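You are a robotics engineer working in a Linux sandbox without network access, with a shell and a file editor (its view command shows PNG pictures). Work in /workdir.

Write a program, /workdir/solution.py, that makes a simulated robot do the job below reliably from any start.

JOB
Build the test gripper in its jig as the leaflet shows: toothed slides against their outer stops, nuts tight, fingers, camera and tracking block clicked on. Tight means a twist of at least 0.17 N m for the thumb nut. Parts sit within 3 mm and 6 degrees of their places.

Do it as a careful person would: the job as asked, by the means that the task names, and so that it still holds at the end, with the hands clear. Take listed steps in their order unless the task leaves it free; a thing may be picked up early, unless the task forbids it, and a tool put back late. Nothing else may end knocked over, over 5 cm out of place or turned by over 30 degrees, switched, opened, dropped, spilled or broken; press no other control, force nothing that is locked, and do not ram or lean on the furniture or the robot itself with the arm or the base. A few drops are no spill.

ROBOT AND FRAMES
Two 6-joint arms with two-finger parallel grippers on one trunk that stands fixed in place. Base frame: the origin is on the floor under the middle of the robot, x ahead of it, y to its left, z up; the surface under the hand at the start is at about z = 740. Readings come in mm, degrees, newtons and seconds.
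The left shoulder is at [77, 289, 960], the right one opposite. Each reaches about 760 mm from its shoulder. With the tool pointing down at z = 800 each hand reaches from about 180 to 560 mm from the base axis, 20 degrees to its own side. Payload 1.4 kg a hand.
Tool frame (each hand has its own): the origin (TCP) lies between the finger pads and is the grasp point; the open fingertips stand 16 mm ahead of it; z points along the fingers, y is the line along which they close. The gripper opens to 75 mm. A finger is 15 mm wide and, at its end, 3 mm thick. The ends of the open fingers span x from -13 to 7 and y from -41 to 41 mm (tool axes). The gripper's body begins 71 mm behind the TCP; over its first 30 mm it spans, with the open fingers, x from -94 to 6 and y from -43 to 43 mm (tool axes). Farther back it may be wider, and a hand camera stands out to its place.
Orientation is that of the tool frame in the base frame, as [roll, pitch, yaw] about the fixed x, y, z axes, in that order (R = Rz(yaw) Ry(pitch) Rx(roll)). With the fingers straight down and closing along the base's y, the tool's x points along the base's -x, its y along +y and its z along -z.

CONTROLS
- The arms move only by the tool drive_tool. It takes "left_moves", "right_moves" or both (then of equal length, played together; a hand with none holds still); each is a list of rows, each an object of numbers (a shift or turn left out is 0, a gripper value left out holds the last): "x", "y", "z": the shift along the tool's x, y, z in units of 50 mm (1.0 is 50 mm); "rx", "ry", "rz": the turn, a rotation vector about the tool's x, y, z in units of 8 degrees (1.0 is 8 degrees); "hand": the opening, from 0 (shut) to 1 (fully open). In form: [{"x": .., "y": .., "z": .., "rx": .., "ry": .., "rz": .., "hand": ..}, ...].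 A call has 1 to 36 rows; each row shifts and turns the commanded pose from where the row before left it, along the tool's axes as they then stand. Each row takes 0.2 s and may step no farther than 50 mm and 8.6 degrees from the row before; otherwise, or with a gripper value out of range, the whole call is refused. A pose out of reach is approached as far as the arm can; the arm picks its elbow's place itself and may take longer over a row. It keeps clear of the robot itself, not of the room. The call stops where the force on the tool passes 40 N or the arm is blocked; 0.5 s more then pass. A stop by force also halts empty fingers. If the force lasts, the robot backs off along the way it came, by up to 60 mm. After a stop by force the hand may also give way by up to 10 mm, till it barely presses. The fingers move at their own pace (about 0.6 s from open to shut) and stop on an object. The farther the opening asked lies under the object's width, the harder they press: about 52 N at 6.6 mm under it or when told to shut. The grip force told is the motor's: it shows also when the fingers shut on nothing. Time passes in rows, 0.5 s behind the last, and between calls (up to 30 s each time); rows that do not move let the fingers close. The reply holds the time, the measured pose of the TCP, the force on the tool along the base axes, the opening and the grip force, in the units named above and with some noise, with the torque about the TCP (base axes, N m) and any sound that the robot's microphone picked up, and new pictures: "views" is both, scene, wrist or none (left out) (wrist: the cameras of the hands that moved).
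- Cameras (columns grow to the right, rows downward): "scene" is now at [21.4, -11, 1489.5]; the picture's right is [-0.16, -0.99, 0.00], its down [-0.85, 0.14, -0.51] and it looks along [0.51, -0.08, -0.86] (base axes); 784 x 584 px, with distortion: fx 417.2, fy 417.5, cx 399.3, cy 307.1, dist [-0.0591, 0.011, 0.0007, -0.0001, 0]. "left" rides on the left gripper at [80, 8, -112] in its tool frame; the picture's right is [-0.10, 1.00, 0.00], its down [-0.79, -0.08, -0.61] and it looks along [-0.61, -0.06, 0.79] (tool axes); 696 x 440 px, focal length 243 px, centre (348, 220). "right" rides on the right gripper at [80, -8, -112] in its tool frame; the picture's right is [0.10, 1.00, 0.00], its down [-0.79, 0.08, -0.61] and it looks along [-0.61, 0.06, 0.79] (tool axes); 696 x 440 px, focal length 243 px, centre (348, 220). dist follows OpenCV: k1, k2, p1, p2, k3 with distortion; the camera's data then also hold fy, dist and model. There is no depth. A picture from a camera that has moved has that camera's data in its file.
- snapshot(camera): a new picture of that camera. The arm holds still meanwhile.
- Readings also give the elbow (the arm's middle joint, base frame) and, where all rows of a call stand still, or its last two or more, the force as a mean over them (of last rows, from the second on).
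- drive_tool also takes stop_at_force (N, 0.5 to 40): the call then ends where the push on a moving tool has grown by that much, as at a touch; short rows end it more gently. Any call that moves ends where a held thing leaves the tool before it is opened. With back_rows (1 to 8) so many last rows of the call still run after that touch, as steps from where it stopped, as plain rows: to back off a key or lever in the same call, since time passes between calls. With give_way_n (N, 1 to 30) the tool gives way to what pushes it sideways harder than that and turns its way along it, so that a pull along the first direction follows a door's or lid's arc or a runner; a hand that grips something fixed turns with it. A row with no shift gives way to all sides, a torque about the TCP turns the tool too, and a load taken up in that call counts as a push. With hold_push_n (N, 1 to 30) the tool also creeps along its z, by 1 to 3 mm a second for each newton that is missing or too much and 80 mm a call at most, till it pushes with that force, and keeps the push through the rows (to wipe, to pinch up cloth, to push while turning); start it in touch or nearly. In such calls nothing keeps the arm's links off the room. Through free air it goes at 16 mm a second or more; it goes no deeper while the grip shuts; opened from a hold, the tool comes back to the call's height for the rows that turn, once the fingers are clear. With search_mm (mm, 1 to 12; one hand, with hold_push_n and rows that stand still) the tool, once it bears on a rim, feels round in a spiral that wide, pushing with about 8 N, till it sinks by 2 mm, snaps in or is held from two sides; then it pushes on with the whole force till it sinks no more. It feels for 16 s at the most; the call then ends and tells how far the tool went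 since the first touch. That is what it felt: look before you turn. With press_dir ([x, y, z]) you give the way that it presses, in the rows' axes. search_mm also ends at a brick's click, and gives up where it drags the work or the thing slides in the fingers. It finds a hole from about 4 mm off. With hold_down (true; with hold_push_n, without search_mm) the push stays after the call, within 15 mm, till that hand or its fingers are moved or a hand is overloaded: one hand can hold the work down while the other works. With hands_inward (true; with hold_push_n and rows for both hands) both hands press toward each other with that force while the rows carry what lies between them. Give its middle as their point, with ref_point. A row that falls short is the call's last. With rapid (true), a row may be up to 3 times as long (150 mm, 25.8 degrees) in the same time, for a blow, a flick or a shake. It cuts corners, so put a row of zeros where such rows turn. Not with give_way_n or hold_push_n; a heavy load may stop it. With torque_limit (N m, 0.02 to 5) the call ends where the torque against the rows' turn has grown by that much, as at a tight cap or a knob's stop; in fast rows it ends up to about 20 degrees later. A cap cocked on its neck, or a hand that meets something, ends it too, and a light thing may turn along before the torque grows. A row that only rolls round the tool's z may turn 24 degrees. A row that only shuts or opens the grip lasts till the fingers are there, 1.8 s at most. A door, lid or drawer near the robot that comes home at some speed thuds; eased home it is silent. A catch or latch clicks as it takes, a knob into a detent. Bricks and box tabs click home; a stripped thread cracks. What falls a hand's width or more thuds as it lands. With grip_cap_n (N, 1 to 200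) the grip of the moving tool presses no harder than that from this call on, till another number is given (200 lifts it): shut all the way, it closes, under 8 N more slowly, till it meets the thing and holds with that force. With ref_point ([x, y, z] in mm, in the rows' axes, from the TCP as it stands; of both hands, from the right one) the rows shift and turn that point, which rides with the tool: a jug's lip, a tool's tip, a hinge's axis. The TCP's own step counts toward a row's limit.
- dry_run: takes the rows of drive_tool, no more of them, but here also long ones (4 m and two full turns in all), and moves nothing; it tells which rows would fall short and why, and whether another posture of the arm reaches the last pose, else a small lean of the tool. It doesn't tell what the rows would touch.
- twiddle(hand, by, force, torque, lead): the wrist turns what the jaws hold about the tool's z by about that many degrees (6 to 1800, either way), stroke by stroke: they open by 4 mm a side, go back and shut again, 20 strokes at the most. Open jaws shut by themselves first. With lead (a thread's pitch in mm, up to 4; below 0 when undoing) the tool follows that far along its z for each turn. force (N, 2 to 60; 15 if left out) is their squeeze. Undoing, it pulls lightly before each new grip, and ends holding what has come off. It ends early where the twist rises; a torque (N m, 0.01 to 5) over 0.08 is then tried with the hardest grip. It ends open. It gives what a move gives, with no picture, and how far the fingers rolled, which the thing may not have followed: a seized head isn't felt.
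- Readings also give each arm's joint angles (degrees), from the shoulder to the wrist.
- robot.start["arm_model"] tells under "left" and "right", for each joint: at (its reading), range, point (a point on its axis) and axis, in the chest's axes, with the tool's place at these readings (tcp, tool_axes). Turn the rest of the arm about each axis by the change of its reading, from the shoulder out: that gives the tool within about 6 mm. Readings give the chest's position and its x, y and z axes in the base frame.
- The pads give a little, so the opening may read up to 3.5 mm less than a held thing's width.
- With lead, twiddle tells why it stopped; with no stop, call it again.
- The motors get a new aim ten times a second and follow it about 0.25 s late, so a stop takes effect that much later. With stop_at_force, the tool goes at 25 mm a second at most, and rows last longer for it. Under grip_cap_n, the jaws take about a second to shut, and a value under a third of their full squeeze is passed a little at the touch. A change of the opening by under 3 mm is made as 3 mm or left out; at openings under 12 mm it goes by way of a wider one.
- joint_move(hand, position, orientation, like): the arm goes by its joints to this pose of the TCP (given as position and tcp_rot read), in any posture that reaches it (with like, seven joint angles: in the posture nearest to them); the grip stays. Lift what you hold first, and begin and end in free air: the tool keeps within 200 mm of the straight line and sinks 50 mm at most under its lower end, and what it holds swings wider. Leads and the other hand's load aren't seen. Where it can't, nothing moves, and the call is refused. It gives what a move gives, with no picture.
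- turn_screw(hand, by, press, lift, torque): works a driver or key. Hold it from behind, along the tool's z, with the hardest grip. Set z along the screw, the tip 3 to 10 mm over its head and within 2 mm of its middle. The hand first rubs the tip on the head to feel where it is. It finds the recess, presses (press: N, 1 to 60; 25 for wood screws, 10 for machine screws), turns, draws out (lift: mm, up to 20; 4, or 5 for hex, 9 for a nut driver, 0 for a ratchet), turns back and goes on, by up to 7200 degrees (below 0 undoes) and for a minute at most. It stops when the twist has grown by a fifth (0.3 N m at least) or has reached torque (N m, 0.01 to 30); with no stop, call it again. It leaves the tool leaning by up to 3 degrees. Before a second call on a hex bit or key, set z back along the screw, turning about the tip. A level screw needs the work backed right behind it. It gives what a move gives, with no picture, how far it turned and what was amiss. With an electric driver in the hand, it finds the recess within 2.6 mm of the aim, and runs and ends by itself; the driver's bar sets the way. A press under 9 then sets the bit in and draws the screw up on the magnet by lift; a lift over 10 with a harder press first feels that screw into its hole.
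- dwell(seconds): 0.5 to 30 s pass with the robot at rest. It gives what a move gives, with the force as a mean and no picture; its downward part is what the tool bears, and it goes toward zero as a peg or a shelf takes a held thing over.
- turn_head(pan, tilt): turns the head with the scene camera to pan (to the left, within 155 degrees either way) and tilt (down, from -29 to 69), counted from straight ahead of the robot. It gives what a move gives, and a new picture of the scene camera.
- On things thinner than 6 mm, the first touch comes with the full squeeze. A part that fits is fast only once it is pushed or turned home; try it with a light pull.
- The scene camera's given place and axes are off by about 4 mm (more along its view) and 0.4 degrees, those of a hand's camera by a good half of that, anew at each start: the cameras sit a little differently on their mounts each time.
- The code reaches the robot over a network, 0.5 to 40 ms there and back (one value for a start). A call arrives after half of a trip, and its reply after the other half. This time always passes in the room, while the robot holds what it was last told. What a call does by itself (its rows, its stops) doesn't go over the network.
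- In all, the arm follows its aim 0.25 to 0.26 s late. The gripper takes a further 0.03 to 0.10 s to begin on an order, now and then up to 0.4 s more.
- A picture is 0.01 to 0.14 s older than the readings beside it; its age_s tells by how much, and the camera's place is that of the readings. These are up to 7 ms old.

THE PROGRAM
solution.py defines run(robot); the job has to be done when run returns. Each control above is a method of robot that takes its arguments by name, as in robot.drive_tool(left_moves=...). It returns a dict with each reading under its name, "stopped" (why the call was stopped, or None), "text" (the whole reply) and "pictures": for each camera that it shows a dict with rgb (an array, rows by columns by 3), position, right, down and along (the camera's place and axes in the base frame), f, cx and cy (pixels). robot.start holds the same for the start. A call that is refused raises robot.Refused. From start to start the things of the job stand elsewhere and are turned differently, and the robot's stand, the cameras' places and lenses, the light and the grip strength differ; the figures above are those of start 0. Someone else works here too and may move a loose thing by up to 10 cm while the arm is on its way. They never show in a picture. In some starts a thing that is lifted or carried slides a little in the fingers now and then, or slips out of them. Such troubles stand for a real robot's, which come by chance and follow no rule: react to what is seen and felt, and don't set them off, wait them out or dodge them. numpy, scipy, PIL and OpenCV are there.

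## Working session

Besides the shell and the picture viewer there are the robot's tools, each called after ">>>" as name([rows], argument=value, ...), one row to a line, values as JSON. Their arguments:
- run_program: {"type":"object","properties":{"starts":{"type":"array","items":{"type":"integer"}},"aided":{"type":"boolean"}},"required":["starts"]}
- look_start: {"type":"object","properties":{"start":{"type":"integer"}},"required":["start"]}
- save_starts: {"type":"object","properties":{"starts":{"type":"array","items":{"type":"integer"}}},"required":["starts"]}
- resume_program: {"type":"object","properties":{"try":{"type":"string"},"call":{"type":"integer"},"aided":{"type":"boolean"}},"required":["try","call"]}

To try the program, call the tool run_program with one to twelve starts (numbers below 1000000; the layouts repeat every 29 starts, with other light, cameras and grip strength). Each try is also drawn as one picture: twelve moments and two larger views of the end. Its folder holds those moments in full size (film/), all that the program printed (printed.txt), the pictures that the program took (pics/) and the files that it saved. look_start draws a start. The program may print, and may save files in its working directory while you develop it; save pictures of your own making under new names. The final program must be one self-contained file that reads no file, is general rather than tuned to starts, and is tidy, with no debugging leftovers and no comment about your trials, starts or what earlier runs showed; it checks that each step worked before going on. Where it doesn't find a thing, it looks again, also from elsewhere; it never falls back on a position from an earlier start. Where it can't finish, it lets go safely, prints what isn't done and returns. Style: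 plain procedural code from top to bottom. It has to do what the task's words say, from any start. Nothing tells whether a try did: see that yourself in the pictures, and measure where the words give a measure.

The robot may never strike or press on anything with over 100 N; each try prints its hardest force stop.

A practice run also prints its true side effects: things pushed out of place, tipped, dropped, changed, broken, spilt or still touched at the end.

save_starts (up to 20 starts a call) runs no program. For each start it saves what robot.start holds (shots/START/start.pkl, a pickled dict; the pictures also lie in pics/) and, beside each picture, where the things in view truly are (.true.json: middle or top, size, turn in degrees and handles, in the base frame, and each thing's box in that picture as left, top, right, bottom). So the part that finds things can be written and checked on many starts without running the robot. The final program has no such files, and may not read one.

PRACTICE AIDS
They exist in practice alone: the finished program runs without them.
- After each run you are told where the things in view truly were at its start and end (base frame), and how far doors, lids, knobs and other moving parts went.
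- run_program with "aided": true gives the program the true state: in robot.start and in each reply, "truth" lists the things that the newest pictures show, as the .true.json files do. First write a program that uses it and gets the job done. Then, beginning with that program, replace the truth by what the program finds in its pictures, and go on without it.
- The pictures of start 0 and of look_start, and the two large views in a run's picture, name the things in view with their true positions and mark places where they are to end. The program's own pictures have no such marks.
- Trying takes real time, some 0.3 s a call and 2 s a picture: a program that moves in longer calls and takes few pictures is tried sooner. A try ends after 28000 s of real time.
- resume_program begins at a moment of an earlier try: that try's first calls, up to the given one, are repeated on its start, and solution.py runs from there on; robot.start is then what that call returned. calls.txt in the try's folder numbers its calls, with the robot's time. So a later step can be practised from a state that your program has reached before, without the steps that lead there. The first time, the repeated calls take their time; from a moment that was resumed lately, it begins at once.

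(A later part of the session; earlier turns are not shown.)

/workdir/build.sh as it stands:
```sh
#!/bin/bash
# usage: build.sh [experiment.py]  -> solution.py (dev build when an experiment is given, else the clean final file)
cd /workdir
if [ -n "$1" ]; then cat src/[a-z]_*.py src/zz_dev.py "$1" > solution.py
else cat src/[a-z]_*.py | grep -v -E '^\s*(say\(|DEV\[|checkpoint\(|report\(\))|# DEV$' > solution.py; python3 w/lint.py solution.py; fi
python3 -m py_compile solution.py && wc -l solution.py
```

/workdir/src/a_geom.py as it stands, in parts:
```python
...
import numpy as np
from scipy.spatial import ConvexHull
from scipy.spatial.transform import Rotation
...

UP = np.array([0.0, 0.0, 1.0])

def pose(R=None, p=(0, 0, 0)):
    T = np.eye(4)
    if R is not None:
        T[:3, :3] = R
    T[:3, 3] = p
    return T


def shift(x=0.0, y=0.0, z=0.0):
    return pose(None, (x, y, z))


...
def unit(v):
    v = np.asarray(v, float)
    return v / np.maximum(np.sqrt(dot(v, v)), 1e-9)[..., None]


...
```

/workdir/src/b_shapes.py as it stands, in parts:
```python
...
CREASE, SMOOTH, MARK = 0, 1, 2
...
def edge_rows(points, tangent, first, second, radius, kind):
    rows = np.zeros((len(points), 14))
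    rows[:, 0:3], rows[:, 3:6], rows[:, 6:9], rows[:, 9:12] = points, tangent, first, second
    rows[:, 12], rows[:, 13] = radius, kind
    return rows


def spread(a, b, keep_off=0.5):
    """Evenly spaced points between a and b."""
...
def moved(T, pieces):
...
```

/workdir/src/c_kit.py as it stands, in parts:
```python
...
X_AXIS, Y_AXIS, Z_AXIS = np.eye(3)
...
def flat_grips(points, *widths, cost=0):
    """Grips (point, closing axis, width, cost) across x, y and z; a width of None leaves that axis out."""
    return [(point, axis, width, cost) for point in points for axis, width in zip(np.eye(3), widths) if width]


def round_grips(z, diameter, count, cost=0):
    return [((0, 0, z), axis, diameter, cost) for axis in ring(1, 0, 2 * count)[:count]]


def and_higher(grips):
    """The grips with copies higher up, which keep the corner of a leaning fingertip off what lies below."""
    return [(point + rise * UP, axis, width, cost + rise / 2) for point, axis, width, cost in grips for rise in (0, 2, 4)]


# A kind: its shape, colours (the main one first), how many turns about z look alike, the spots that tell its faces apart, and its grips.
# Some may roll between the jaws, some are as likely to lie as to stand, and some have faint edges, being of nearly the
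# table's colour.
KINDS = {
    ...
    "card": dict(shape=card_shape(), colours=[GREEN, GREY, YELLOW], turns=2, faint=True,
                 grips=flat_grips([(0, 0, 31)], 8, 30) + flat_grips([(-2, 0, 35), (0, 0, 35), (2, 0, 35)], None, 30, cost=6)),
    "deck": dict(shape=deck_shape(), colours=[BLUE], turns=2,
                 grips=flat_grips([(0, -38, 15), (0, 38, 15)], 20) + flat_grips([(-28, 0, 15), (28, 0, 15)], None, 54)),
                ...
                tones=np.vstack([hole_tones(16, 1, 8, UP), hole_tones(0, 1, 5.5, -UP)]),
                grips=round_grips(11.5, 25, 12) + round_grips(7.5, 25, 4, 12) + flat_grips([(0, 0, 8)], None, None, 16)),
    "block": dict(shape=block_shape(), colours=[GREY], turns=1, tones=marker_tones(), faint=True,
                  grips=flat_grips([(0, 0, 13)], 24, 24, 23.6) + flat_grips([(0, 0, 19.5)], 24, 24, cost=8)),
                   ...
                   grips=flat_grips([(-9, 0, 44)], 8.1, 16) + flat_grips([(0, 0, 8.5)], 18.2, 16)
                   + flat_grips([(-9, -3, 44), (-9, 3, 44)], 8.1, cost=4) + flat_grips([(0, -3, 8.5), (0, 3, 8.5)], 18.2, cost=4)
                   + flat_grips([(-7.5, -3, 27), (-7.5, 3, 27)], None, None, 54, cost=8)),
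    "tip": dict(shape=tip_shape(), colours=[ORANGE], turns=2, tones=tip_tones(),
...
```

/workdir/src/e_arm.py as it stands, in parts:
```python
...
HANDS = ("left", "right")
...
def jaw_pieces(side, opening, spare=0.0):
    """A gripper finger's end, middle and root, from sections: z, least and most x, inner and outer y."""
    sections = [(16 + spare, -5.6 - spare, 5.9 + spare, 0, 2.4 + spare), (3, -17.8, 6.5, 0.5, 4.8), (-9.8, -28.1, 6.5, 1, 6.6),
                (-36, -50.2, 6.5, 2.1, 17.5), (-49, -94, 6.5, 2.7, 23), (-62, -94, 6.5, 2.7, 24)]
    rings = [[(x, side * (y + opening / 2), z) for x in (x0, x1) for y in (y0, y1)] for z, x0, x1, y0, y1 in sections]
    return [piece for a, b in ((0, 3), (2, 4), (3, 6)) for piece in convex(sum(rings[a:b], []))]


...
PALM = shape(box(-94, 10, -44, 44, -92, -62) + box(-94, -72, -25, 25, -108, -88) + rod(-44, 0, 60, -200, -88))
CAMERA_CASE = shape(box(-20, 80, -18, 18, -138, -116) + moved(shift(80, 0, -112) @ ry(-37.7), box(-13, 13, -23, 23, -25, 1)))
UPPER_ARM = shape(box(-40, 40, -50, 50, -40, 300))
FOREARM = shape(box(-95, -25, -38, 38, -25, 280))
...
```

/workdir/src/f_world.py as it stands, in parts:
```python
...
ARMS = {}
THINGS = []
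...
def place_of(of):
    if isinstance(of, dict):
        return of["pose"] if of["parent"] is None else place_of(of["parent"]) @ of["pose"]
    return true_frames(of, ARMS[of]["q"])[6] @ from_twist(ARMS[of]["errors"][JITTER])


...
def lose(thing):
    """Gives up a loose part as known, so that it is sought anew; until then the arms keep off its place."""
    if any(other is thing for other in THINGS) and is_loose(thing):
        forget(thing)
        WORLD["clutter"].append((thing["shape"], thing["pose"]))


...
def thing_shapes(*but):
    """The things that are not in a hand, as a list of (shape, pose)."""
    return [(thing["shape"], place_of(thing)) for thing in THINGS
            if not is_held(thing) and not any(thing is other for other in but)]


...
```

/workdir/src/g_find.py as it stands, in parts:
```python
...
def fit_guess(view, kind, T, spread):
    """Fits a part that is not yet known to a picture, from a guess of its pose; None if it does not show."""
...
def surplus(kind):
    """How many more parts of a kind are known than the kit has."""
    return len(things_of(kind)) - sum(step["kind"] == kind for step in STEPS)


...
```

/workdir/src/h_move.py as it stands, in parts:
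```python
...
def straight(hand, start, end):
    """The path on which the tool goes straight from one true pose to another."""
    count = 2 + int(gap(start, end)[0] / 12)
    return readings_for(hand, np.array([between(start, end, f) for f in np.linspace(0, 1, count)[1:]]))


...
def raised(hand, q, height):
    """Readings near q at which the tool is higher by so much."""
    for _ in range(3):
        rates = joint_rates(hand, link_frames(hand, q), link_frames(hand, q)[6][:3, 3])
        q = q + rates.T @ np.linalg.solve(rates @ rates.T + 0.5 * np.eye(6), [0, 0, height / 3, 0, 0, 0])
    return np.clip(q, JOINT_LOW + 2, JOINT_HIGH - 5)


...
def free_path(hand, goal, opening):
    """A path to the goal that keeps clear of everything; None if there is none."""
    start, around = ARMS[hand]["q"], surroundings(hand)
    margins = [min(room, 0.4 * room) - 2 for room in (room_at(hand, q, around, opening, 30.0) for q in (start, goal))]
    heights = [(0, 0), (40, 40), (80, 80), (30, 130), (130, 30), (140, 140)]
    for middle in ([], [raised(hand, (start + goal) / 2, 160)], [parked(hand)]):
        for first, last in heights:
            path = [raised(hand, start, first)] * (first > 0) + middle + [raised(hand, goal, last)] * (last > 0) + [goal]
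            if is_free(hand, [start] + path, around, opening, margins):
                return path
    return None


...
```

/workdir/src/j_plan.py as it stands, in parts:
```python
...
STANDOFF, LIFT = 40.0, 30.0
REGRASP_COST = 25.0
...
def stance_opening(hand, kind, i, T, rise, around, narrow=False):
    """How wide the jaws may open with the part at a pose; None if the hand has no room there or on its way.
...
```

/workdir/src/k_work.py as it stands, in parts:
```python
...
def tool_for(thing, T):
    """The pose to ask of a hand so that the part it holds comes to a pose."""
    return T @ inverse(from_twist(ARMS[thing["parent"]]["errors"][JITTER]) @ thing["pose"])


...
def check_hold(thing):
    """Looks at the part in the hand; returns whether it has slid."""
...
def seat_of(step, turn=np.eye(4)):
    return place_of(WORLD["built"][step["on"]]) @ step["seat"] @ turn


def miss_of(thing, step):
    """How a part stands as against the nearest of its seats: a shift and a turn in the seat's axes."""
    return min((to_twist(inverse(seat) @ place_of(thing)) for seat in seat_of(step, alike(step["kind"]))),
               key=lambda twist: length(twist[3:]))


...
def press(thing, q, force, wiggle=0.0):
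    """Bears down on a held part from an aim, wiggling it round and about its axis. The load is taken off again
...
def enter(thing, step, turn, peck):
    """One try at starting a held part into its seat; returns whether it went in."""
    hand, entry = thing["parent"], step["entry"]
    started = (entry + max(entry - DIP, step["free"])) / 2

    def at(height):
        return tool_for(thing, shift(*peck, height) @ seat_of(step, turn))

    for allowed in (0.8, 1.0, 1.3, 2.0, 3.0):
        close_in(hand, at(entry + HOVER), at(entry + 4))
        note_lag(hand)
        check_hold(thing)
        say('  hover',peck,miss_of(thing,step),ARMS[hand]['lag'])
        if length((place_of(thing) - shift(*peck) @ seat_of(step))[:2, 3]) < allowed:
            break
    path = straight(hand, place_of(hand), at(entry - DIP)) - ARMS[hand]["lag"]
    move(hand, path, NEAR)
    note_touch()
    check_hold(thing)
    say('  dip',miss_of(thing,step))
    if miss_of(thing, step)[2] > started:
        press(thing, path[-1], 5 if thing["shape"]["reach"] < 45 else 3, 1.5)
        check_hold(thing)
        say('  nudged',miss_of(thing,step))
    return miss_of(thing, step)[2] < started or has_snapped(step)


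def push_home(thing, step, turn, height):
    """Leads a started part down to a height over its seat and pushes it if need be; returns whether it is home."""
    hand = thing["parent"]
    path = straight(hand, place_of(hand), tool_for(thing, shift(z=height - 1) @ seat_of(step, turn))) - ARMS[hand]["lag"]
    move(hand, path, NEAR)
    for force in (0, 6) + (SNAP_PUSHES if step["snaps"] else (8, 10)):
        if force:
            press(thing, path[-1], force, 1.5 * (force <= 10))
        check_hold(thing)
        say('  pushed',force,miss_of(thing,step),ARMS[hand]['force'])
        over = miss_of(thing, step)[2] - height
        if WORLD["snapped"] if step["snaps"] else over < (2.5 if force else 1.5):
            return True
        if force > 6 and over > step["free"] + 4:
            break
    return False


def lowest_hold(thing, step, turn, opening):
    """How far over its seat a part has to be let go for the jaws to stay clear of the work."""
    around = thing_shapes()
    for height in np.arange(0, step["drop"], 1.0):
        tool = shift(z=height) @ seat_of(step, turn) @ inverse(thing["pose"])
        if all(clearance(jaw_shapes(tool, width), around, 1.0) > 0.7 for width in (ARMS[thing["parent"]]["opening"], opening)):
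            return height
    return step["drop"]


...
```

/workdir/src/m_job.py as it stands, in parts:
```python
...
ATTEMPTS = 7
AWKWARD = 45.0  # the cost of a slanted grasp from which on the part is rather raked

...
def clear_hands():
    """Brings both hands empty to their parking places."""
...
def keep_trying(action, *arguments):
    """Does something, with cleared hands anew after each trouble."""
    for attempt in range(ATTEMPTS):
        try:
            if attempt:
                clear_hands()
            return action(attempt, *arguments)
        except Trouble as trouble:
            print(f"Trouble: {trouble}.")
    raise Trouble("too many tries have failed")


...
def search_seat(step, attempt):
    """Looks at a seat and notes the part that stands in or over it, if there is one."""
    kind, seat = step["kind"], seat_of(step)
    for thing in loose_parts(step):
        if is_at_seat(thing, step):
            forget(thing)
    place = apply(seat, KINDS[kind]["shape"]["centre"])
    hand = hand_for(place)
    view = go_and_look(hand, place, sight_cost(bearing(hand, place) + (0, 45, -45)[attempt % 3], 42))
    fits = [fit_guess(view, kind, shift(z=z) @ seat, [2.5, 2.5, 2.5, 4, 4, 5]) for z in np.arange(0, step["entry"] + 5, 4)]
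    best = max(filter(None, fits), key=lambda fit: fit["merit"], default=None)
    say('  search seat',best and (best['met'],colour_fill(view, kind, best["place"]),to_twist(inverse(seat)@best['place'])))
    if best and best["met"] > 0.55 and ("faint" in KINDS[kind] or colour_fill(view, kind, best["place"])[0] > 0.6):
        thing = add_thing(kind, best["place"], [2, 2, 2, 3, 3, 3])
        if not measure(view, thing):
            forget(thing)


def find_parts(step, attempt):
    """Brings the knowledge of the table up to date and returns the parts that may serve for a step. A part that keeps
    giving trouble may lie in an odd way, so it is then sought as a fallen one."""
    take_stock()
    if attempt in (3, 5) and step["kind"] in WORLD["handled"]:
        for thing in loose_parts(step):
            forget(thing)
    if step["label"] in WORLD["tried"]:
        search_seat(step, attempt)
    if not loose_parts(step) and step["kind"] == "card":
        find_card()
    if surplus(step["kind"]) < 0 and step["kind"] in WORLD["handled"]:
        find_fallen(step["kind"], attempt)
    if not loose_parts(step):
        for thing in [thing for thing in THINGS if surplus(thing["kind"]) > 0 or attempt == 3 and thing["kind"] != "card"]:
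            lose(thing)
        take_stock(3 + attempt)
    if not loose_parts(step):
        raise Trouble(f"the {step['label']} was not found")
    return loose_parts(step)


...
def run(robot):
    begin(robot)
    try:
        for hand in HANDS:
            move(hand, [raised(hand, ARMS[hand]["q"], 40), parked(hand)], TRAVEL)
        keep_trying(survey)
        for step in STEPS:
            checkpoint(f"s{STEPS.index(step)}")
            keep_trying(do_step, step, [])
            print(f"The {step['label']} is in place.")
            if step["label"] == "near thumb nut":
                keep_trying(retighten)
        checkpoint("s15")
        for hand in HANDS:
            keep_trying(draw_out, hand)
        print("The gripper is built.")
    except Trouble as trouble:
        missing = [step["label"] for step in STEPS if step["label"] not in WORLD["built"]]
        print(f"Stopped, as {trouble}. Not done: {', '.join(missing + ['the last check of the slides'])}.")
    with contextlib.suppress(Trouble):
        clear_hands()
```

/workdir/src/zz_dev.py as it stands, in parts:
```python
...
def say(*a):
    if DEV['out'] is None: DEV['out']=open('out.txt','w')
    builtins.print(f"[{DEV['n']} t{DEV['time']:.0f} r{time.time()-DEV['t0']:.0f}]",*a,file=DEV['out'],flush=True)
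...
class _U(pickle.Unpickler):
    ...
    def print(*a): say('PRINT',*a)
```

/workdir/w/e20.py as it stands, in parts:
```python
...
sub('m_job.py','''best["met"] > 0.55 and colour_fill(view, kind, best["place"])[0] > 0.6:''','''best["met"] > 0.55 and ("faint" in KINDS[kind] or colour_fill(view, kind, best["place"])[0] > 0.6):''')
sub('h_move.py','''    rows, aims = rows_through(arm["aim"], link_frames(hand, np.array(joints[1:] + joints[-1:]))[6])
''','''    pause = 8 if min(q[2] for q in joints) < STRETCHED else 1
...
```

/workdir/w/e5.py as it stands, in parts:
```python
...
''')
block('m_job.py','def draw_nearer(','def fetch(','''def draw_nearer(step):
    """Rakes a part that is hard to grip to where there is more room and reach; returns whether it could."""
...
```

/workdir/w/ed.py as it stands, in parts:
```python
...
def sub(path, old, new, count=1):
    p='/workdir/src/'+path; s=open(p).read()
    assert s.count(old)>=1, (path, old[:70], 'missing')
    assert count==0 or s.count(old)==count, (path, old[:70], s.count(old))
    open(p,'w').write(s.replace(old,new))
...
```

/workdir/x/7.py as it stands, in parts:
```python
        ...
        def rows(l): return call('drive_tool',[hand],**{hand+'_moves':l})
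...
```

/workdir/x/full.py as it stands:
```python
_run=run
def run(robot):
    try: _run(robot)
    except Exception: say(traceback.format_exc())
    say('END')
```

```bash
cd /workdir; cat src/j_plan.py; grep -n 'Y_AXIS' src/*.py; sed -n 136,143p src/a_geom.py; grep -n -B6 -A3 'CREASE if bend' src/b_shapes.py; grep -n -B3 -A3 'cv2.warpAffine(cv2.blur' src/g_find.py; grep -n -B2 -A1 'Rotation.from_euler("xyz", reply' src/*.py
```

```text
# ---------------------------------------------------------------------------
# Planning grasps: which hand takes a part how, and where it is set down to be taken anew
# ---------------------------------------------------------------------------

PAD_DEPTHS = {4: 0.0, 8: 1.0, 11: 3.0, 14: 7.0}  # how far toward the fingertips the grip point lies, and its cost
STANDOFF, LIFT = 40.0, 30.0
REGRASP_COST = 25.0


def grasps(kind):
    """All ways to hold a part: the tool's poses in its frame, with grip frames, widths and costs."""
    if "grasps" not in KINDS[kind]:
        rows = [(shift(*point) @ turn_onto(Y_AXIS, axis) @ rz(flip) @ ry(angle), depth, width, cost + PAD_DEPTHS[depth])
                for point, axis, width, cost in KINDS[kind]["grips"] for flip in (0, 180)
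                for angle in range(0, 360, 10) for depth in PAD_DEPTHS]
        grips, depths, widths, costs = (np.array(column) for column in zip(*rows))
        tools = grips @ np.array([shift(1.5, 0, -depth) for depth in depths])
        KINDS[kind]["grasps"] = dict(tools=tools, grips=grips, widths=widths, costs=costs, fits={})
    return KINDS[kind]["grasps"]


def grasp_fits(kind, i):
    """Whether the hand can close on the part without meeting it anywhere else."""
    data = grasps(kind)
    if i not in data["fits"]:
        part = [(KINDS[kind]["shape"], np.eye(4))]
        data["fits"][i] = all(clearance(hand_shapes(data["tools"][i], data["widths"][i] + spare), part, 2.0) > 1.3
                              for spare in (4, 12))
    return data["fits"][i]


def standoff(tool):
    return shift(*STANDOFF * unit(UP - tool[:3, 2])) @ tool


def stance_costs(hand, kind, T, rise):
    """What each grasp costs with the part at a pose, from which it has to rise; infinite where the arm can't."""
    data = grasps(kind)
    tools, costs = T @ data["tools"], np.full(len(data["tools"]), np.inf)
    i = np.flatnonzero(tools[:, 2, 2] < 0.02)
    i = i[joint_room(joints_for(hand, tools[i])) > -8]
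    i = i[apply(tools[i], HAND_CORNERS * [1, 0.5, 1])[..., 2].min(1) > TABLE + 0.5]
    q = np.array([readings_for(hand, shift(z=z) @ tools[i]) for z in (0, rise)])
    room, stretch = joint_room(q).min(0) * (trunk_room(hand, q[0]) > 10), np.maximum(80 - q[..., 2].min(0), 0)
    lean = angle_between(tools[i, :3, 2], -UP)
    costs[i] = np.where(room > 5, (lean / 25) ** 2 + (np.maximum(18 - room, 0) / 3) ** 2 + (stretch / 17) ** 3, np.inf)
    return costs


def stance_opening(hand, kind, i, T, rise, around, narrow=False):
    """How wide the jaws may open with the part at a pose; None if the hand has no room there or on its way.
    If it may be narrow, they need no more room than just to let go."""
    data, body = grasps(kind), KINDS[kind]["shape"]
    tool, width = T @ data["tools"][i], data["widths"][i]
    poses = [tool, between(tool, standoff(tool), 0.4), shift(z=rise / 2) @ tool, standoff(tool)]
    readings = readings_for(hand, np.array(poses))
    if joint_room(readings).min() < 2 or trunk_room(hand, readings).min() < 0:
        return None
    for spare in (18, 12, 7) + (3,) * narrow:
        opening, margins = min(width + spare, WIDE_OPEN), (1.5, 2.5, 2.5, 6) if spare > 3 else (0.1, 0.1, 0.1, 4)
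        if (all(clearance(arm_shapes(hand, q, opening)[-7:], around, margin) >= margin
                for q, margin in zip(readings, margins))
                and all(clearance(hand_shapes(U, opening), [(body, T)], 1.0) > 0.8 for U in poses[1::2])):
            return opening
    return None


def free_spots(thing, count):
    """Clear places on the table to set a part down, one each near a few points that the hands reach well."""
    table = things_of("table")[0]
    grid = np.array([[x, y, TABLE + 8] for x in np.arange(table["pose"][0, 3] - 300, 520, 15)
                     for y in np.arange(-420, 421, 15.0)])
    room = np.min([distance_to(body, apply(inverse(T), grid))
                   for body, T in thing_shapes(thing, table) + WORLD["clutter"]], 0) - thing["shape"]["reach"]
    costs = [np.where(room > 8, np.linalg.norm(grid[:, :2] - wish, axis=1) - 4 * np.minimum(room, 55), np.inf)
             for wish in ((370, 0), (390, -280), (390, 280))[:count]]
    return [grid[cost.argmin(), :2] for cost in costs if np.isfinite(cost.min())]


def cheapest_chain(costs, goals, usable):
    """The cheapest list of (hold, from, to) from the first place to one of the goals.
    costs[place, hold] gets struck out where usable(place, hold) says no."""
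    while True:
        left, levels = np.where(goals, 0, np.inf), []
        for _ in range(1 if goals[1:].all() else 4):
            left[0] = np.inf
            onward = costs + left[:, None]
            through = costs + onward.min(0) + REGRASP_COST
            levels.append((through.argmin(1), onward.argmin(0)))
            left = np.where(goals, 0, through.min(1))
        if not np.isfinite(left[0]):
            return None
        chain, place = [], 0
        for holds, places in levels[::-1]:
            if not goals[place]:
                chain.append((holds[place], place, places[holds[place]]))
                place = chain[-1][2]
        failed = next(((place, hold) for hold, *ends in chain for place in ends if not usable(place, hold)), None)
        if failed is None:
            return chain
        costs[failed] = np.inf


def grasp_costs(kind, shunned, slant=np.eye(4)):
    """What each grasp costs in itself; those like the ones that have failed cost more."""
    data = grasps(kind)
    axes = (slant @ data["tools"])[:, :3, 1:3].swapaxes(1, 2)
    return data["costs"] + sum(15 * (angle_between(axes, tool[:3, 1:3].T).max(1) < 25) for tool in shunned)


def plan_grasp(thing, lift, seats, rise, shunned):
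    """The next carry on a part's way to one of its seats; None if there is no way."""
    kind, data = thing["kind"], grasps(thing["kind"])
    count, around = len(data["tools"]), thing_shapes(thing) + WORLD["clutter"]
    for regrasping, narrow in ((False, False), (True, False), (True, True)):
        places = [(place_of(thing), lift)] + [(seat, rise) for seat in seats]
        for spot in free_spots(thing, 3) if regrasping else []:
            places += [(shift(*spot, TABLE) @ rz(yaw) @ rest, LIFT) for rest in steady_poses(kind) for yaw in range(0, 360, 30)]
        goals = np.isin(np.arange(len(places)) - 1, range(len(seats)))
        costs = np.array([np.concatenate([stance_costs(hand, kind, *place) for hand in HANDS]) for place in places], np.float32)
        costs += np.tile(grasp_costs(kind, shunned), 2) / 2
        costs[goals] *= 2
        openings = {}

        def usable(place, hold):
            hand, i = HANDS[hold // count], hold % count
            if not grasp_fits(kind, i):
                costs[:, i::count] = np.inf
                return False
            if (place, hold) not in openings:
                openings[place, hold] = stance_opening(hand, kind, i, *places[place], around, narrow and bool(goals[place]))
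            return openings[place, hold] is not None

        chain = cheapest_chain(costs, goals, usable)
        if chain:
            hold, _, end = chain[0]
            i, cost = hold % count, costs[0, hold] + costs[end, hold]
            if regrasping or cost < REGRASP_COST + 10:
                return dict(thing=thing, hand=HANDS[hold // count], tool=data["tools"][i], grip=data["grips"][i],
                            width=data["widths"][i], opening=openings[0, hold], release=openings[end, hold], lift=lift,
                            to=places[end][0], seat=end - 1 if goals[end] else None, cost=cost + REGRASP_COST * len(chain))
    return None


def plan_topple(thing, lift, shunned):
    """A carry after which a part comes to rest more nearly upright, if need be by tipping over; None if none does."""
    kind, start = thing["kind"], place_of(thing)
    rests = [rest for rest in sorted(resting_poses(kind), key=lambda rest: -rest[2, 2])
             if angle_between(rest[:3, 2], UP) < angle_between(start[:3, 2], UP) - 30]
    if rests and plan_grasp(thing, lift, [start], lift, shunned):
        for rest, tilt, spot in itertools.product(rests, (0, 25, 45, 65), free_spots(thing, 1)):
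            ends = [shift(*spot, TABLE) @ rz(yaw) @ T for T in tipped_poses(kind, rest, tilt) for yaw in range(0, 360, 30)]
            plan = ends and plan_grasp(thing, lift, ends, LIFT, shunned)
            if plan:
                return plan
    return None


def plan_slanted_grasp(thing, lift, shunned):
    """A grasp that only serves to bring a part out of an awkward place; None if there is none."""
    kind, data = thing["kind"], grasps(thing["kind"])
    grips, around = place_of(thing) @ data["grips"], thing_shapes() + WORLD["clutter"]
    pivots = rz(heading(grips[:, :3, 1]))
    pivots[:, :, 3] = grips[:, :, 3]
    slants = list(itertools.product(range(-36, 37, 12), range(-24, 25, 12), (0, 5), (0, 2.5, 5)))
    poses = np.array([shift(z=up) @ pivots @ rz(yaw) @ ry(tilt) @ rx(pitch) @ inverse(pivots) @ place_of(thing)
                      for yaw, tilt, pitch, up in slants])
    costs = np.array([[stance_costs(hand, kind, T, lift) for hand in HANDS] for T in poses])
    for row, T, (yaw, tilt, _, up) in zip(costs, poses, slants):
        row += grasp_costs(kind, shunned, inverse(place_of(thing)) @ T) + (yaw / 8) ** 2 + (tilt / 5) ** 2 + 2 * up
    ranking = zip(*np.unravel_index(np.argsort(costs, None)[:np.isfinite(costs).sum()], costs.shape))
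    for slant, side, i in itertools.islice((choice for choice in ranking if grasp_fits(kind, choice[2])), 10000):
        opening = stance_opening(HANDS[side], kind, i, poses[slant, i], lift, around)
        if opening:
            tool = inverse(place_of(thing)) @ poses[slant, i] @ data["tools"][i]
            return dict(thing=thing, hand=HANDS[side], tool=tool, grip=data["grips"][i], width=data["widths"][i],
                        opening=opening, lift=lift, to=None, seat=None, cost=costs[slant, side, i])
    return None


def plan_rake(thing, hand):
    """A hand's pose on a part's top and the way along which it can draw the part nearer; None if it can't."""
    T, body, around = place_of(thing), thing["shape"], surroundings(hand, thing)
    hull = apply(T, body["hull"])
    top = hull[hull[:, 2] > hull[:, 2].max() - 2].mean(0)
    ways, others = ring(45, 0, 24), thing_shapes(thing, *things_of("table")) + WORLD["clutter"]
    rooms = np.array([[clearance([(body, shift(*share * way) @ T)], others, 60) for share in (0.4, 1)] for way in ways])
    costs = np.linalg.norm(top + ways - shoulder(hand), axis=1) - 0.5 * rooms[:, 1]
    turns = np.array([rz(bearing(hand, top) + azimuth) @ ry(180 - lean) @ rz(roll) for lean in range(20, 66, 5)
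                      for azimuth in (0, 15, -15, 30, -30, 45, -45) for roll in (0, 30, -30, 60, -60, 85, -85, 105, -105)])
    for margin, way in itertools.product((10, 3), [ways[i] for i in np.argsort(costs) if rooms[i].min() > 5][:8]):
        tools = shift(*top - 4 * unit(way) + 3 * UP) @ turns @ shift(z=-15)
        offsets = (0 * UP, 20 * UP, way, way + 30 * UP)
        stops = np.stack([readings_for(hand, shift(*offset) @ tools) for offset in offsets], 1)
        for i in np.flatnonzero(joint_room(stops).min(1) > 8):
            if (all(room_at(hand, q, around, 0, margin) >= margin for q in stops[i])
                    and clearance(hand_shapes(shift(z=4) @ tools[i], 0), [(body, T)], 1.0) > 0.5):
                return inverse(T) @ tools[i], way
    return None


src/c_kit.py:8:X_AXIS, Y_AXIS, Z_AXIS = np.eye(3)
src/j_plan.py:13:        rows = [(shift(*point) @ turn_onto(Y_AXIS, axis) @ rz(flip) @ ry(angle), depth, width, cost + PAD_DEPTHS[depth])
src/k_work.py:101:    pinched = turn_onto(frame[:3, 1], Y_AXIS) @ frame
    return length(v[:3]), length(v[3:])


def turns_between(first, second):
    """The angle between each of the first poses and each of the second."""
    return np.degrees(np.arccos(np.clip(np.einsum("aij,bij->ab", first[:, :3, :3], second[:, :3, :3]) / 2 - 0.5, -1, 1)))


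86-    hull = ConvexHull(np.array(points, float))
87-    normals, rows = hull.equations[:, :3], []
88-    for i, j in ((i, j) for i, others in enumerate(hull.neighbors) for j in others if i < j):
89-        bend = angle_between(normals[i], normals[j])
90-        if bend > 0.5:
91-            a, b = hull.points[np.intersect1d(hull.simplices[i], hull.simplices[j])]
92:            rows.append(edge_rows(spread(a, b), unit(b - a), normals[i], normals[j], 0, CREASE if bend > 25 else SMOOTH))
93-    planes = np.unique((hull.equations * [1, 1, 1, -1]).round(4), axis=0)
94-    return [dict(edges=np.vstack(rows), planes=planes, hull=hull.points[hull.vertices])]
95-
143-    half, slack = int(1.15 * body["reach"] * per_mm * zoom) + 3, int(span * per_mm * zoom) + 1
144-    worth = np.dstack([having(labels, KINDS[kind]["colours"]), np.float32(-0.8) * (labels == PLAIN)])
145-    pixel = project(view, seen)
146:    window = cv2.warpAffine(cv2.blur(worth, (round(1 / zoom),) * 2), np.c_[zoom * np.eye(2), half + slack - zoom * pixel],
147-                            (2 * (half + slack) + 1,) * 2)
148-    matches = []
149-    for turn in turns:
src/f_world.py-63-
src/f_world.py-64-def read_pose(reply, hand):
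src/f_world.py:65:    return pose(Rotation.from_euler("xyz", reply[hand + "_tcp_rot"], degrees=True).as_matrix(), reply[hand + "_position"])
src/f_world.py-66-
```

```bash
cd /workdir/w; cat > e1.py <<'E'
from ed import *
sub('a_geom.py','''    return np.degrees(np.arccos(np.clip(np.einsum("aij,bij->ab", first[:, :3, :3], second[:, :3, :3]) / 2 - 0.5, -1, 1)))''',
'''    traces = np.einsum("aij,bij->ab", first[:, :3, :3], second[:, :3, :3])
    return np.degrees(np.arccos(np.clip(traces / 2 - 0.5, -1, 1)))''')
sub('a_geom.py','UP = np.array([0.0, 0.0, 1.0])','Y_AXIS, UP = np.eye(3)[1:]')
sub('c_kit.py','X_AXIS, Y_AXIS, Z_AXIS = np.eye(3)\n','')
sub('b_shapes.py','''            rows.append(edge_rows(spread(a, b), unit(b - a), normals[i], normals[j], 0, CREASE if bend > 25 else SMOOTH))''',
'''            sort = CREASE if bend > 25 else SMOOTH
            rows.append(edge_rows(spread(a, b), unit(b - a), normals[i], normals[j], 0, sort))''')
sub('c_kit.py','''    return [(point + rise * UP, axis, width, cost + rise / 2) for point, axis, width, cost in grips for rise in (0, 2, 4)]''',
'''    return [(point + rise * UP, axis, width, cost + rise / 2)
            for point, axis, width, cost in grips for rise in (0, 2, 4)]''')
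sub('c_kit.py','''# A kind: its shape, colours (the main one first), how many turns about z look alike, the spots that tell its faces apart, and its grips.
# Some may roll between the jaws, some are as likely to lie as to stand, and some have faint edges, being of nearly the
# table's colour.''','''# A kind: its shape, its colours (the main one first), how many turns about z look alike, the spots that tell its faces
# apart, and its grips. Some may roll between the jaws, some are as likely to lie as to stand, and some show few of
# their edges, because they are faint against the table or glitter.''')
sub('c_kit.py','''flat_grips([(0, 0, 31)], 8, 30) + flat_grips([(-2, 0, 35)''','''flat_grips([(0, 0, 31)], 8, 30)
                 + flat_grips([(-2, 0, 35)''')
sub('c_kit.py','''round_grips(7.5, 25, 4, 12) + flat_grips''','''round_grips(7.5, 25, 4, 12)
                + flat_grips''')
sub('c_kit.py','''8.1, cost=4) + flat_grips([(0, -3, 8.5)''','''8.1, cost=4)
                   + flat_grips([(0, -3, 8.5)''')
sub('e_arm.py','''    sections = [(16 + spare, -5.6 - spare, 5.9 + spare, 0, 2.4 + spare), (3, -17.8, 6.5, 0.5, 4.8), (-9.8, -28.1, 6.5, 1, 6.6),
                (-36, -50.2, 6.5, 2.1, 17.5), (-49, -94, 6.5, 2.7, 23), (-62, -94, 6.5, 2.7, 24)]''',
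'''    sections = [(16 + spare, -5.6 - spare, 5.9 + spare, 0, 2.4 + spare), (3, -17.8, 6.5, 0.5, 4.8),
                (-9.8, -28.1, 6.5, 1, 6.6), (-36, -50.2, 6.5, 2.1, 17.5), (-49, -94, 6.5, 2.7, 23),
                (-62, -94, 6.5, 2.7, 24)]''')
sub('e_arm.py','''-138, -116) + moved(shift(80''','''-138, -116)
                    + moved(shift(80''')
sub('f_world.py','''    return pose(Rotation.from_euler("xyz", reply[hand + "_tcp_rot"], degrees=True).as_matrix(), reply[hand + "_position"])''',
'''    turn = Rotation.from_euler("xyz", reply[hand + "_tcp_rot"], degrees=True)
    return pose(turn.as_matrix(), reply[hand + "_position"])''')
sub('g_find.py','''    window = cv2.warpAffine(cv2.blur(worth, (round(1 / zoom),) * 2), np.c_[zoom * np.eye(2), half + slack - zoom * pixel],
                            (2 * (half + slack) + 1,) * 2)''','''    window = cv2.warpAffine(cv2.blur(worth, (round(1 / zoom),) * 2),
                            np.c_[zoom * np.eye(2), half + slack - zoom * pixel], (2 * (half + slack) + 1,) * 2)''')
sub('h_move.py','''            path = [raised(hand, start, first)] * (first > 0) + middle + [raised(hand, goal, last)] * (last > 0) + [goal]
''','''            rising, sinking = [raised(hand, start, first)] * (first > 0), [raised(hand, goal, last)] * (last > 0)
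            path = rising + middle + sinking + [goal]
''')
sub('j_plan.py','''@ rest, LIFT) for rest in steady_poses(kind) for yaw in range(0, 360, 30)]''','''@ rest, LIFT)
                       for rest in steady_poses(kind) for yaw in range(0, 360, 30)]''')
sub('j_plan.py','''for hand in HANDS]) for place in places], np.float32)''','''for hand in HANDS])
                          for place in places], np.float32)''')
sub('j_plan.py','''                openings[place, hold] = stance_opening(hand, kind, i, *places[place], around, narrow and bool(goals[place]))''',
'''                openings[place, hold] = stance_opening(hand, kind, i, *places[place], around,
                                                       narrow and bool(goals[place]))''')
sub('j_plan.py','''seat=end - 1 if goals[end] else None, cost=cost + REGRASP_COST * len(chain))''','''seat=end - 1 if goals[end] else None,
                            cost=cost + REGRASP_COST * len(chain))''')
sub('j_plan.py','''@ T for T in tipped_poses(kind, rest, tilt) for yaw in range(0, 360, 30)]''','''@ T
                    for T in tipped_poses(kind, rest, tilt) for yaw in range(0, 360, 30)]''')
sub('j_plan.py','''                      for azimuth in (0, 15, -15, 30, -30, 45, -45) for roll in (0,''','''                      for azimuth in (0, 15, -15, 30, -30, 45, -45)
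                      for roll in (0,''')
sub('k_work.py','''    path = straight(hand, place_of(hand), tool_for(thing, shift(z=height - 1) @ seat_of(step, turn))) - ARMS[hand]["lag"]
''','''    goal = tool_for(thing, shift(z=height - 1) @ seat_of(step, turn))
    path = straight(hand, place_of(hand), goal) - ARMS[hand]["lag"]
''')
sub('k_work.py','''    around = thing_shapes()
    for height in np.arange(0, step["drop"], 1.0):''','''    around, widths = thing_shapes(), (ARMS[thing["parent"]]["opening"], opening)
    for height in np.arange(0, step["drop"], 1.0):''')
sub('k_work.py','''for width in (ARMS[thing["parent"]]["opening"], opening)):''','''for width in widths):''')
sub('k_work.py','''    if miss_of(thing, step)[2] > started:
        press(thing, path[-1], 5 if thing["shape"]["reach"] < 45 else 3, 1.5)
        check_hold(thing)
        say('  nudged',miss_of(thing,step))
''','''    nudge = 5 if thing["shape"]["reach"] < 45 else 3
    for firmness, highest in ((1, np.inf), (1.8, entry - 1)):  # firmly only where it has found the chamfer
        if started < miss_of(thing, step)[2] < highest:
            press(thing, path[-1], firmness * nudge, firmness * 1.5)
            check_hold(thing)
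            say('  nudged',firmness,miss_of(thing,step))
''')
sub('m_job.py','''    fits = [fit_guess(view, kind, shift(z=z) @ seat, [2.5, 2.5, 2.5, 4, 4, 5]) for z in np.arange(0, step["entry"] + 5, 4)]''',
'''    fits = [fit_guess(view, kind, shift(z=z) @ seat, [2.5, 2.5, 2.5, 4, 4, 5])
            for z in np.arange(0, step["entry"] + 5, 4)]''')
sub('m_job.py','''        for thing in [thing for thing in THINGS if surplus(thing["kind"]) > 0 or attempt == 3 and thing["kind"] != "card"]:
            lose(thing)''','''        doubtful = [thing for thing in THINGS if surplus(thing["kind"]) > 0 or attempt == 3 and thing["kind"] != "card"]
        for thing in doubtful:
            lose(thing)''')
sub('m_job.py','''AWKWARD = 45.0''','''MISHAPS = (Trouble, ValueError, ArithmeticError, QhullError, cv2.error)  # an odd picture may also upset a fit
AWKWARD = 45.0''')
sub('a_geom.py','import ConvexHull','import ConvexHull, QhullError')
sub('m_job.py','''        except Trouble as trouble:
            print(f"Trouble: {trouble}.")''','''        except MISHAPS as trouble:
            say('' if isinstance(trouble,Trouble) else traceback.format_exc())
            print(f"Trouble: {trouble}.")''')
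sub('m_job.py','''    with contextlib.suppress(Trouble):
        clear_hands()''','''    with contextlib.suppress(*MISHAPS):
        clear_hands()''')
E
python3 e1.py; cd ..; ./build.sh; python3 -c "import scipy; print(scipy.__version__); from scipy.spatial import QhullError"; cat src/f_world.py
```

```text
unused top: []
unused in plan_slanted_grasp ['row']
unused in retighten ['attempt']
blank runs: []
2821 solution.py
1.16.1
# ---------------------------------------------------------------------------
# What is known: one Kalman filter over the arms' reading errors, the head camera and the things
# Its state is made of slots of six values. A thing's pose is given in its parent: the room, a hand or another thing.
# ---------------------------------------------------------------------------

ZERO, SAG, SHOULDER, MOUNT, DRIFT, JITTER = range(6)
ARM_DOUBT = np.array([[0.8, 0.8, 0.8, 3.2, 2.0, 2.2], [0.01, 0.03, 0.05, 0.2, 0.3, 0.5], [20.0, 20, 20, 0.3, 0.4, 0.3],
                      [2.0, 2.0, 2.0, 0.3, 0.3, 0.3], [0.07, 0.1, 0.1, 0.25, 0.25, 0.25],
                      [0.35, 0.35, 0.35, 0.1, 0.1, 0.1]])
USUAL_SAG = np.array([0, 0.045, 0.03, 0.34, 0.94, 0])  # degrees per N m
USUAL_DROOP = np.array([0, 0, 0, 0, -0.7, 0])  # of a shoulder
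HEAD_SLOT, SLOTS = 12, 52
FIT_DOUBT = np.array([0.1, 0.1, 0.1, 0.15, 0.15, 0.15])

ARMS = {}
THINGS = []
WORLD = {}


class Trouble(Exception):
    """Something did not go as planned."""


def slot(index):
    return slice(6 * index, 6 * index + 6)


def arm_slot(hand, which):
    return slot(6 * HANDS.index(hand) + which)


def reset_doubt(where, cov):
    WORLD["cov"][where, :] = WORLD["cov"][:, where] = 0
    WORLD["cov"][where, where] = cov


def variance(spread):
    return np.diag(np.square(np.array(spread, float)))


def begin(robot):
    THINGS.clear()
    WORLD.update(robot=robot, cov=np.zeros((6 * SLOTS, 6 * SLOTS)), head=np.zeros(6), clutter=[], examined=[],
                 built={}, tried=set(), handled={}, snapped=False)
    reset_doubt(slot(HEAD_SLOT), variance([3, 3, 6, 0.4, 0.4, 0.4]))
    for hand in HANDS:
        home = shift(420, -315 * SIDE[hand], 835) @ DOWN
        ARMS[hand] = dict(errors=np.zeros((6, 6)), aim=read_pose(robot.start, hand), q=joints_for(hand, home))
        ARMS[hand]["errors"][[SAG, SHOULDER]] = USUAL_SAG, USUAL_DROOP
        for which, doubt in enumerate(ARM_DOUBT):
            reset_doubt(arm_slot(hand, which), variance(doubt))
    for hand in HANDS:
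        trust_position(hand)
    take_readings(robot.start, HANDS)


def trust_position(hand):
    """Takes in that the tool's position reads nearly right in the middle of an arm's working space."""
    T, rates = relative((link_frames(hand, ARMS[hand]["q"])[6], 0), located(hand))
    H = np.linalg.inv(variance([2, 2, 2, 90, 90, 90]))
    learn(rates, H, -H @ to_twist(T))


def read_pose(reply, hand):
    turn = Rotation.from_euler("xyz", reply[hand + "_tcp_rot"], degrees=True)
    return pose(turn.as_matrix(), reply[hand + "_position"])


def take_readings(reply, driven):
    """Notes a reply's readings. With a move, the part of an arm's error that depends on its posture fades."""
    for hand, arm in ARMS.items():
        q = joints_for(hand, read_pose(reply, hand))
        arm.update(opening=reply[hand + "_grip_width"], squeeze=reply[hand + "_grasp_force"])
        arm['force']=np.array(reply[hand + "_ft_force"])  # DEV
        if hand in driven or np.abs(q - arm["q"]).max() > 1:
            for which, kept in ((DRIFT, np.exp(-length(q - arm["q"]) / 40)), (JITTER, 0.0)):
                where = arm_slot(hand, which)
                arm["errors"][which] *= kept
                WORLD["cov"][where, :] *= kept
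                WORLD["cov"][:, where] *= kept
                WORLD["cov"][where, where] += (1 - kept ** 2) * variance(ARM_DOUBT[which])
        arm["q"] = q


def joint_errors(hand, q):
    errors = ARMS[hand]["errors"]
    return errors[ZERO] + errors[SAG] * gravity_torques(hand, q) + errors[DRIFT]


def shoulder_error(hand):
    return about(shoulder(hand), from_twist(ARMS[hand]["errors"][SHOULDER]))


def true_frames(hand, q):
    """Where links and tool truly are at these joint readings."""
    return shoulder_error(hand) @ np.array(link_frames(hand, q + joint_errors(hand, q)))


def readings_for(hand, T):
    """The joint readings at which the tool truly has these poses."""
    q = joints_for(hand, inverse(shoulder_error(hand)) @ T)
    reading = q - joint_errors(hand, q - joint_errors(hand, q))
    return np.where(q[..., 2:3] < JOINT_LOW[2] - 5, q, reading)


def located(of):
    """The pose of a hand, a thing or the room (None), and its twist per unit of each of the filter's values."""
    rates = np.zeros((6, 6 * SLOTS))
    if of is None:
        return np.eye(4), rates
    if isinstance(of, dict):
        parent, rates = located(of["parent"])
        T = parent @ of["pose"]
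        rates[:, of["slot"]] = adjoint(T)
        return T, rates
    arm = ARMS[of]
    frames = true_frames(of, arm["q"])
    joints = joint_rates(of, frames)
    for which, part in ((ZERO, joints), (DRIFT, joints), (SAG, joints * gravity_torques(of, arm["q"])),
                        (SHOULDER, adjoint(shift(*shoulder(of)))), (JITTER, adjoint(frames[6]))):
        rates[:, arm_slot(of, which)] = part
    return frames[6] @ from_twist(arm["errors"][JITTER]), rates


def place_of(of):
    if isinstance(of, dict):
        return of["pose"] if of["parent"] is None else place_of(of["parent"]) @ of["pose"]
    return true_frames(of, ARMS[of]["q"])[6] @ from_twist(ARMS[of]["errors"][JITTER])


def middle_of(thing):
    return apply(place_of(thing), thing["shape"]["centre"])


def camera_located(view):
    if view["camera"] == "scene":
        T, rates = view["told"] @ from_twist(WORLD["head"]), located(None)[1]
        rates[:, slot(HEAD_SLOT)] = adjoint(T)
        return T, rates
    hand = view["camera"]
    tool, rates = located(hand)
    T = tool @ CAMERA_MOUNT[hand] @ from_twist(ARMS[hand]["errors"][MOUNT])
    rates[:, arm_slot(hand, MOUNT)] = adjoint(T)
    return T, rates


def relative(first, second):
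    """The second located thing as seen from the first, with the rates of its twist in its own frame."""
    return inverse(first[0]) @ second[0], adjoint(inverse(second[0])) @ (second[1] - first[1])


def learn(rates, H, g):
    """Takes in a measurement of rates @ state, given by its information matrix and gradient."""
    cross_cov = WORLD["cov"] @ rates.T
    gain = cross_cov @ np.linalg.inv(np.eye(len(H)) + H @ rates @ cross_cov)
    change = gain @ g
    cov = WORLD["cov"] - gain @ H @ cross_cov.T
    WORLD.update(cov=(cov + cov.T) / 2, head=WORLD["head"] + change[slot(HEAD_SLOT)])
    for i, hand in enumerate(HANDS):
        ARMS[hand]["errors"] += change[36 * i:36 * i + 36].reshape(6, 6)
    for thing in THINGS:
        thing["pose"] = thing["pose"] @ from_twist(change[thing["slot"]])


def belief():
    """A copy of all that the filter holds."""
    return (WORLD["cov"].copy(), WORLD["head"], [ARMS[hand]["errors"].copy() for hand in HANDS],
            [thing["pose"] for thing in THINGS])


def believe(cov, head, errors, poses):
    WORLD.update(cov=cov.copy(), head=head)
    for hand, values in zip(HANDS, errors):
        ARMS[hand]["errors"] = values.copy()
    for thing, T in zip(THINGS, poses):
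        thing["pose"] = T


def hold_to(thing, frame, wanted, spread):
    """Takes in that a frame on a thing has the wanted pose in its parent, within a spread along each of its axes."""
    rates = located(None)[1]
    rates[:, thing["slot"]] = adjoint(inverse(frame))
    H = np.linalg.inv(variance(spread))
    learn(rates, H, H @ to_twist(inverse(thing["pose"] @ frame) @ wanted))


def doubt_about(thing, axes, spread):
    """The covariance, in a thing's frame, of a spread about its middle along axes given in the base frame."""
    A = adjoint(pose(place_of(thing)[:3, :3].T @ axes[:3, :3], thing["shape"]["centre"]))
    return A @ variance(spread) @ A.T


def loosen(thing, axes, spread):
    WORLD["cov"][thing["slot"], thing["slot"]] += doubt_about(thing, axes, spread)


def add_thing(kind, T, spread, parent=None, body=None):
    taken = [thing["slot"] for thing in THINGS]
    free = [slot(i) for i in range(HEAD_SLOT + 1, SLOTS) if slot(i) not in taken]
    if not free:
        raise Trouble("there are more things on the table than can be kept track of")
    thing = dict(kind=kind, shape=body or KINDS[kind]["shape"], pose=T, parent=parent, slot=free[0], seen=None)
    THINGS.append(thing)
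    reset_doubt(thing["slot"], doubt_about(thing, np.eye(4), spread))
    return thing


def forget(thing):
    THINGS[:] = [other for other in THINGS if other is not thing]


def lose(thing):
    """Gives up a loose part as known, so that it is sought anew; until then the arms keep off its place."""
    if any(other is thing for other in THINGS) and is_loose(thing):
        forget(thing)
        WORLD["clutter"].append((thing["shape"], thing["pose"]))


def hand_over(thing, parent):
    """Makes a thing ride with another parent from where it is."""
    T, rates = relative(located(parent), located(thing))
    change = np.eye(6 * SLOTS)
    change[thing["slot"]] = rates
    WORLD["cov"] = change @ WORLD["cov"] @ change.T
    thing.update(pose=T, parent=parent)


def things_of(kind):
    return [thing for thing in THINGS if thing["kind"] == kind]


def is_loose(thing):
    return "grips" in KINDS[thing["kind"]] and thing["parent"] is None


def is_held(thing):
    return isinstance(thing["parent"], str)


def held_by(hand):
    return next((thing for thing in THINGS if is_held(thing) and thing["parent"] == hand), None)


def arm_shapes(hand, q=None, opening=None):
    """An arm with what it holds, as a list of (shape, pose)."""
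    frames = true_frames(hand, ARMS[hand]["q"] if q is None else q)
    tool = place_of(hand) if q is None else frames[6]
    held = [(thing["shape"], tool @ thing["pose"]) for thing in [held_by(hand)] if thing]
    return (held + hand_shapes(tool, ARMS[hand]["opening"] if opening is None else opening)
            + [(WRIST, frames[3]), (FOREARM, frames[2]), (UPPER_ARM, frames[1])])


def thing_shapes(*but):
    """The things that are not in a hand, as a list of (shape, pose)."""
    return [(thing["shape"], place_of(thing)) for thing in THINGS
            if not is_held(thing) and not any(thing is other for other in but)]


def seen_from(camera, shapes):
    back = inverse(camera)
    return [(body, back @ T) for body, T in shapes]


def blockers(view, body=None):
    """All that can hide a shape from a view's camera, in that camera's frame."""
    shapes = thing_shapes()
    for hand in HANDS:
        shapes += [pair for pair in arm_shapes(hand) if hand != view["camera"] or pair[0] is not CAMERA_CASE]
    camera = camera_located(view)[0]
    return seen_from(camera, [(other, T) for other, T in shapes
                              if body is None or other is not body[0] or not np.allclose(T, body[1], atol=1e-6)])


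def fit_located(view, body, where, extra=0.0):
    """Fits a located shape to a picture; extra is a covariance that widens the search."""
    T, rates = relative(camera_located(view), where)
    far = max(1.0, length(apply(T, body["centre"])) / 130)
    A = adjoint(shift(*body["centre"]))
    floor = A @ variance(FIT_DOUBT * np.repeat([far ** 1.5, far], 3)) @ A.T
    fit = fit_edges(view, body, T, rates @ WORLD["cov"] @ rates.T + floor + extra, blockers(view, (body, where[0])))
    if fit:
        fit.update(rates=rates, floor=floor, pose=T @ from_twist(fit["twist"]))
    return fit


def tempered(fit):
    """A fit's information matrix and gradient, with what can't be trusted in any one picture allowed for."""
    temper = np.linalg.inv(np.eye(6) + fit["H"] @ fit["floor"])
    return temper @ fit["H"], temper @ fit["g"]


def likelihood(fit, extra=0.0):
    """The logarithm of how likely a fit is, given what was known before it and an extra covariance."""
    H, g = tempered(fit)
    cov = fit["rates"] @ WORLD["cov"] @ fit["rates"].T + extra
    M = np.eye(6) + H @ cov
    return (g @ cov @ np.linalg.solve(M, g) - np.linalg.slogdet(M)[1]) / 2


def take_in(fit):
    learn(fit["rates"], *tempered(fit))
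```

```bash
cd /workdir; ./build.sh x/full.py; du -sh runs; df -h . | tail -1
```

```text
2909 solution.py
15G	runs
/dev/vda        252G   17G   65G  21% /
```

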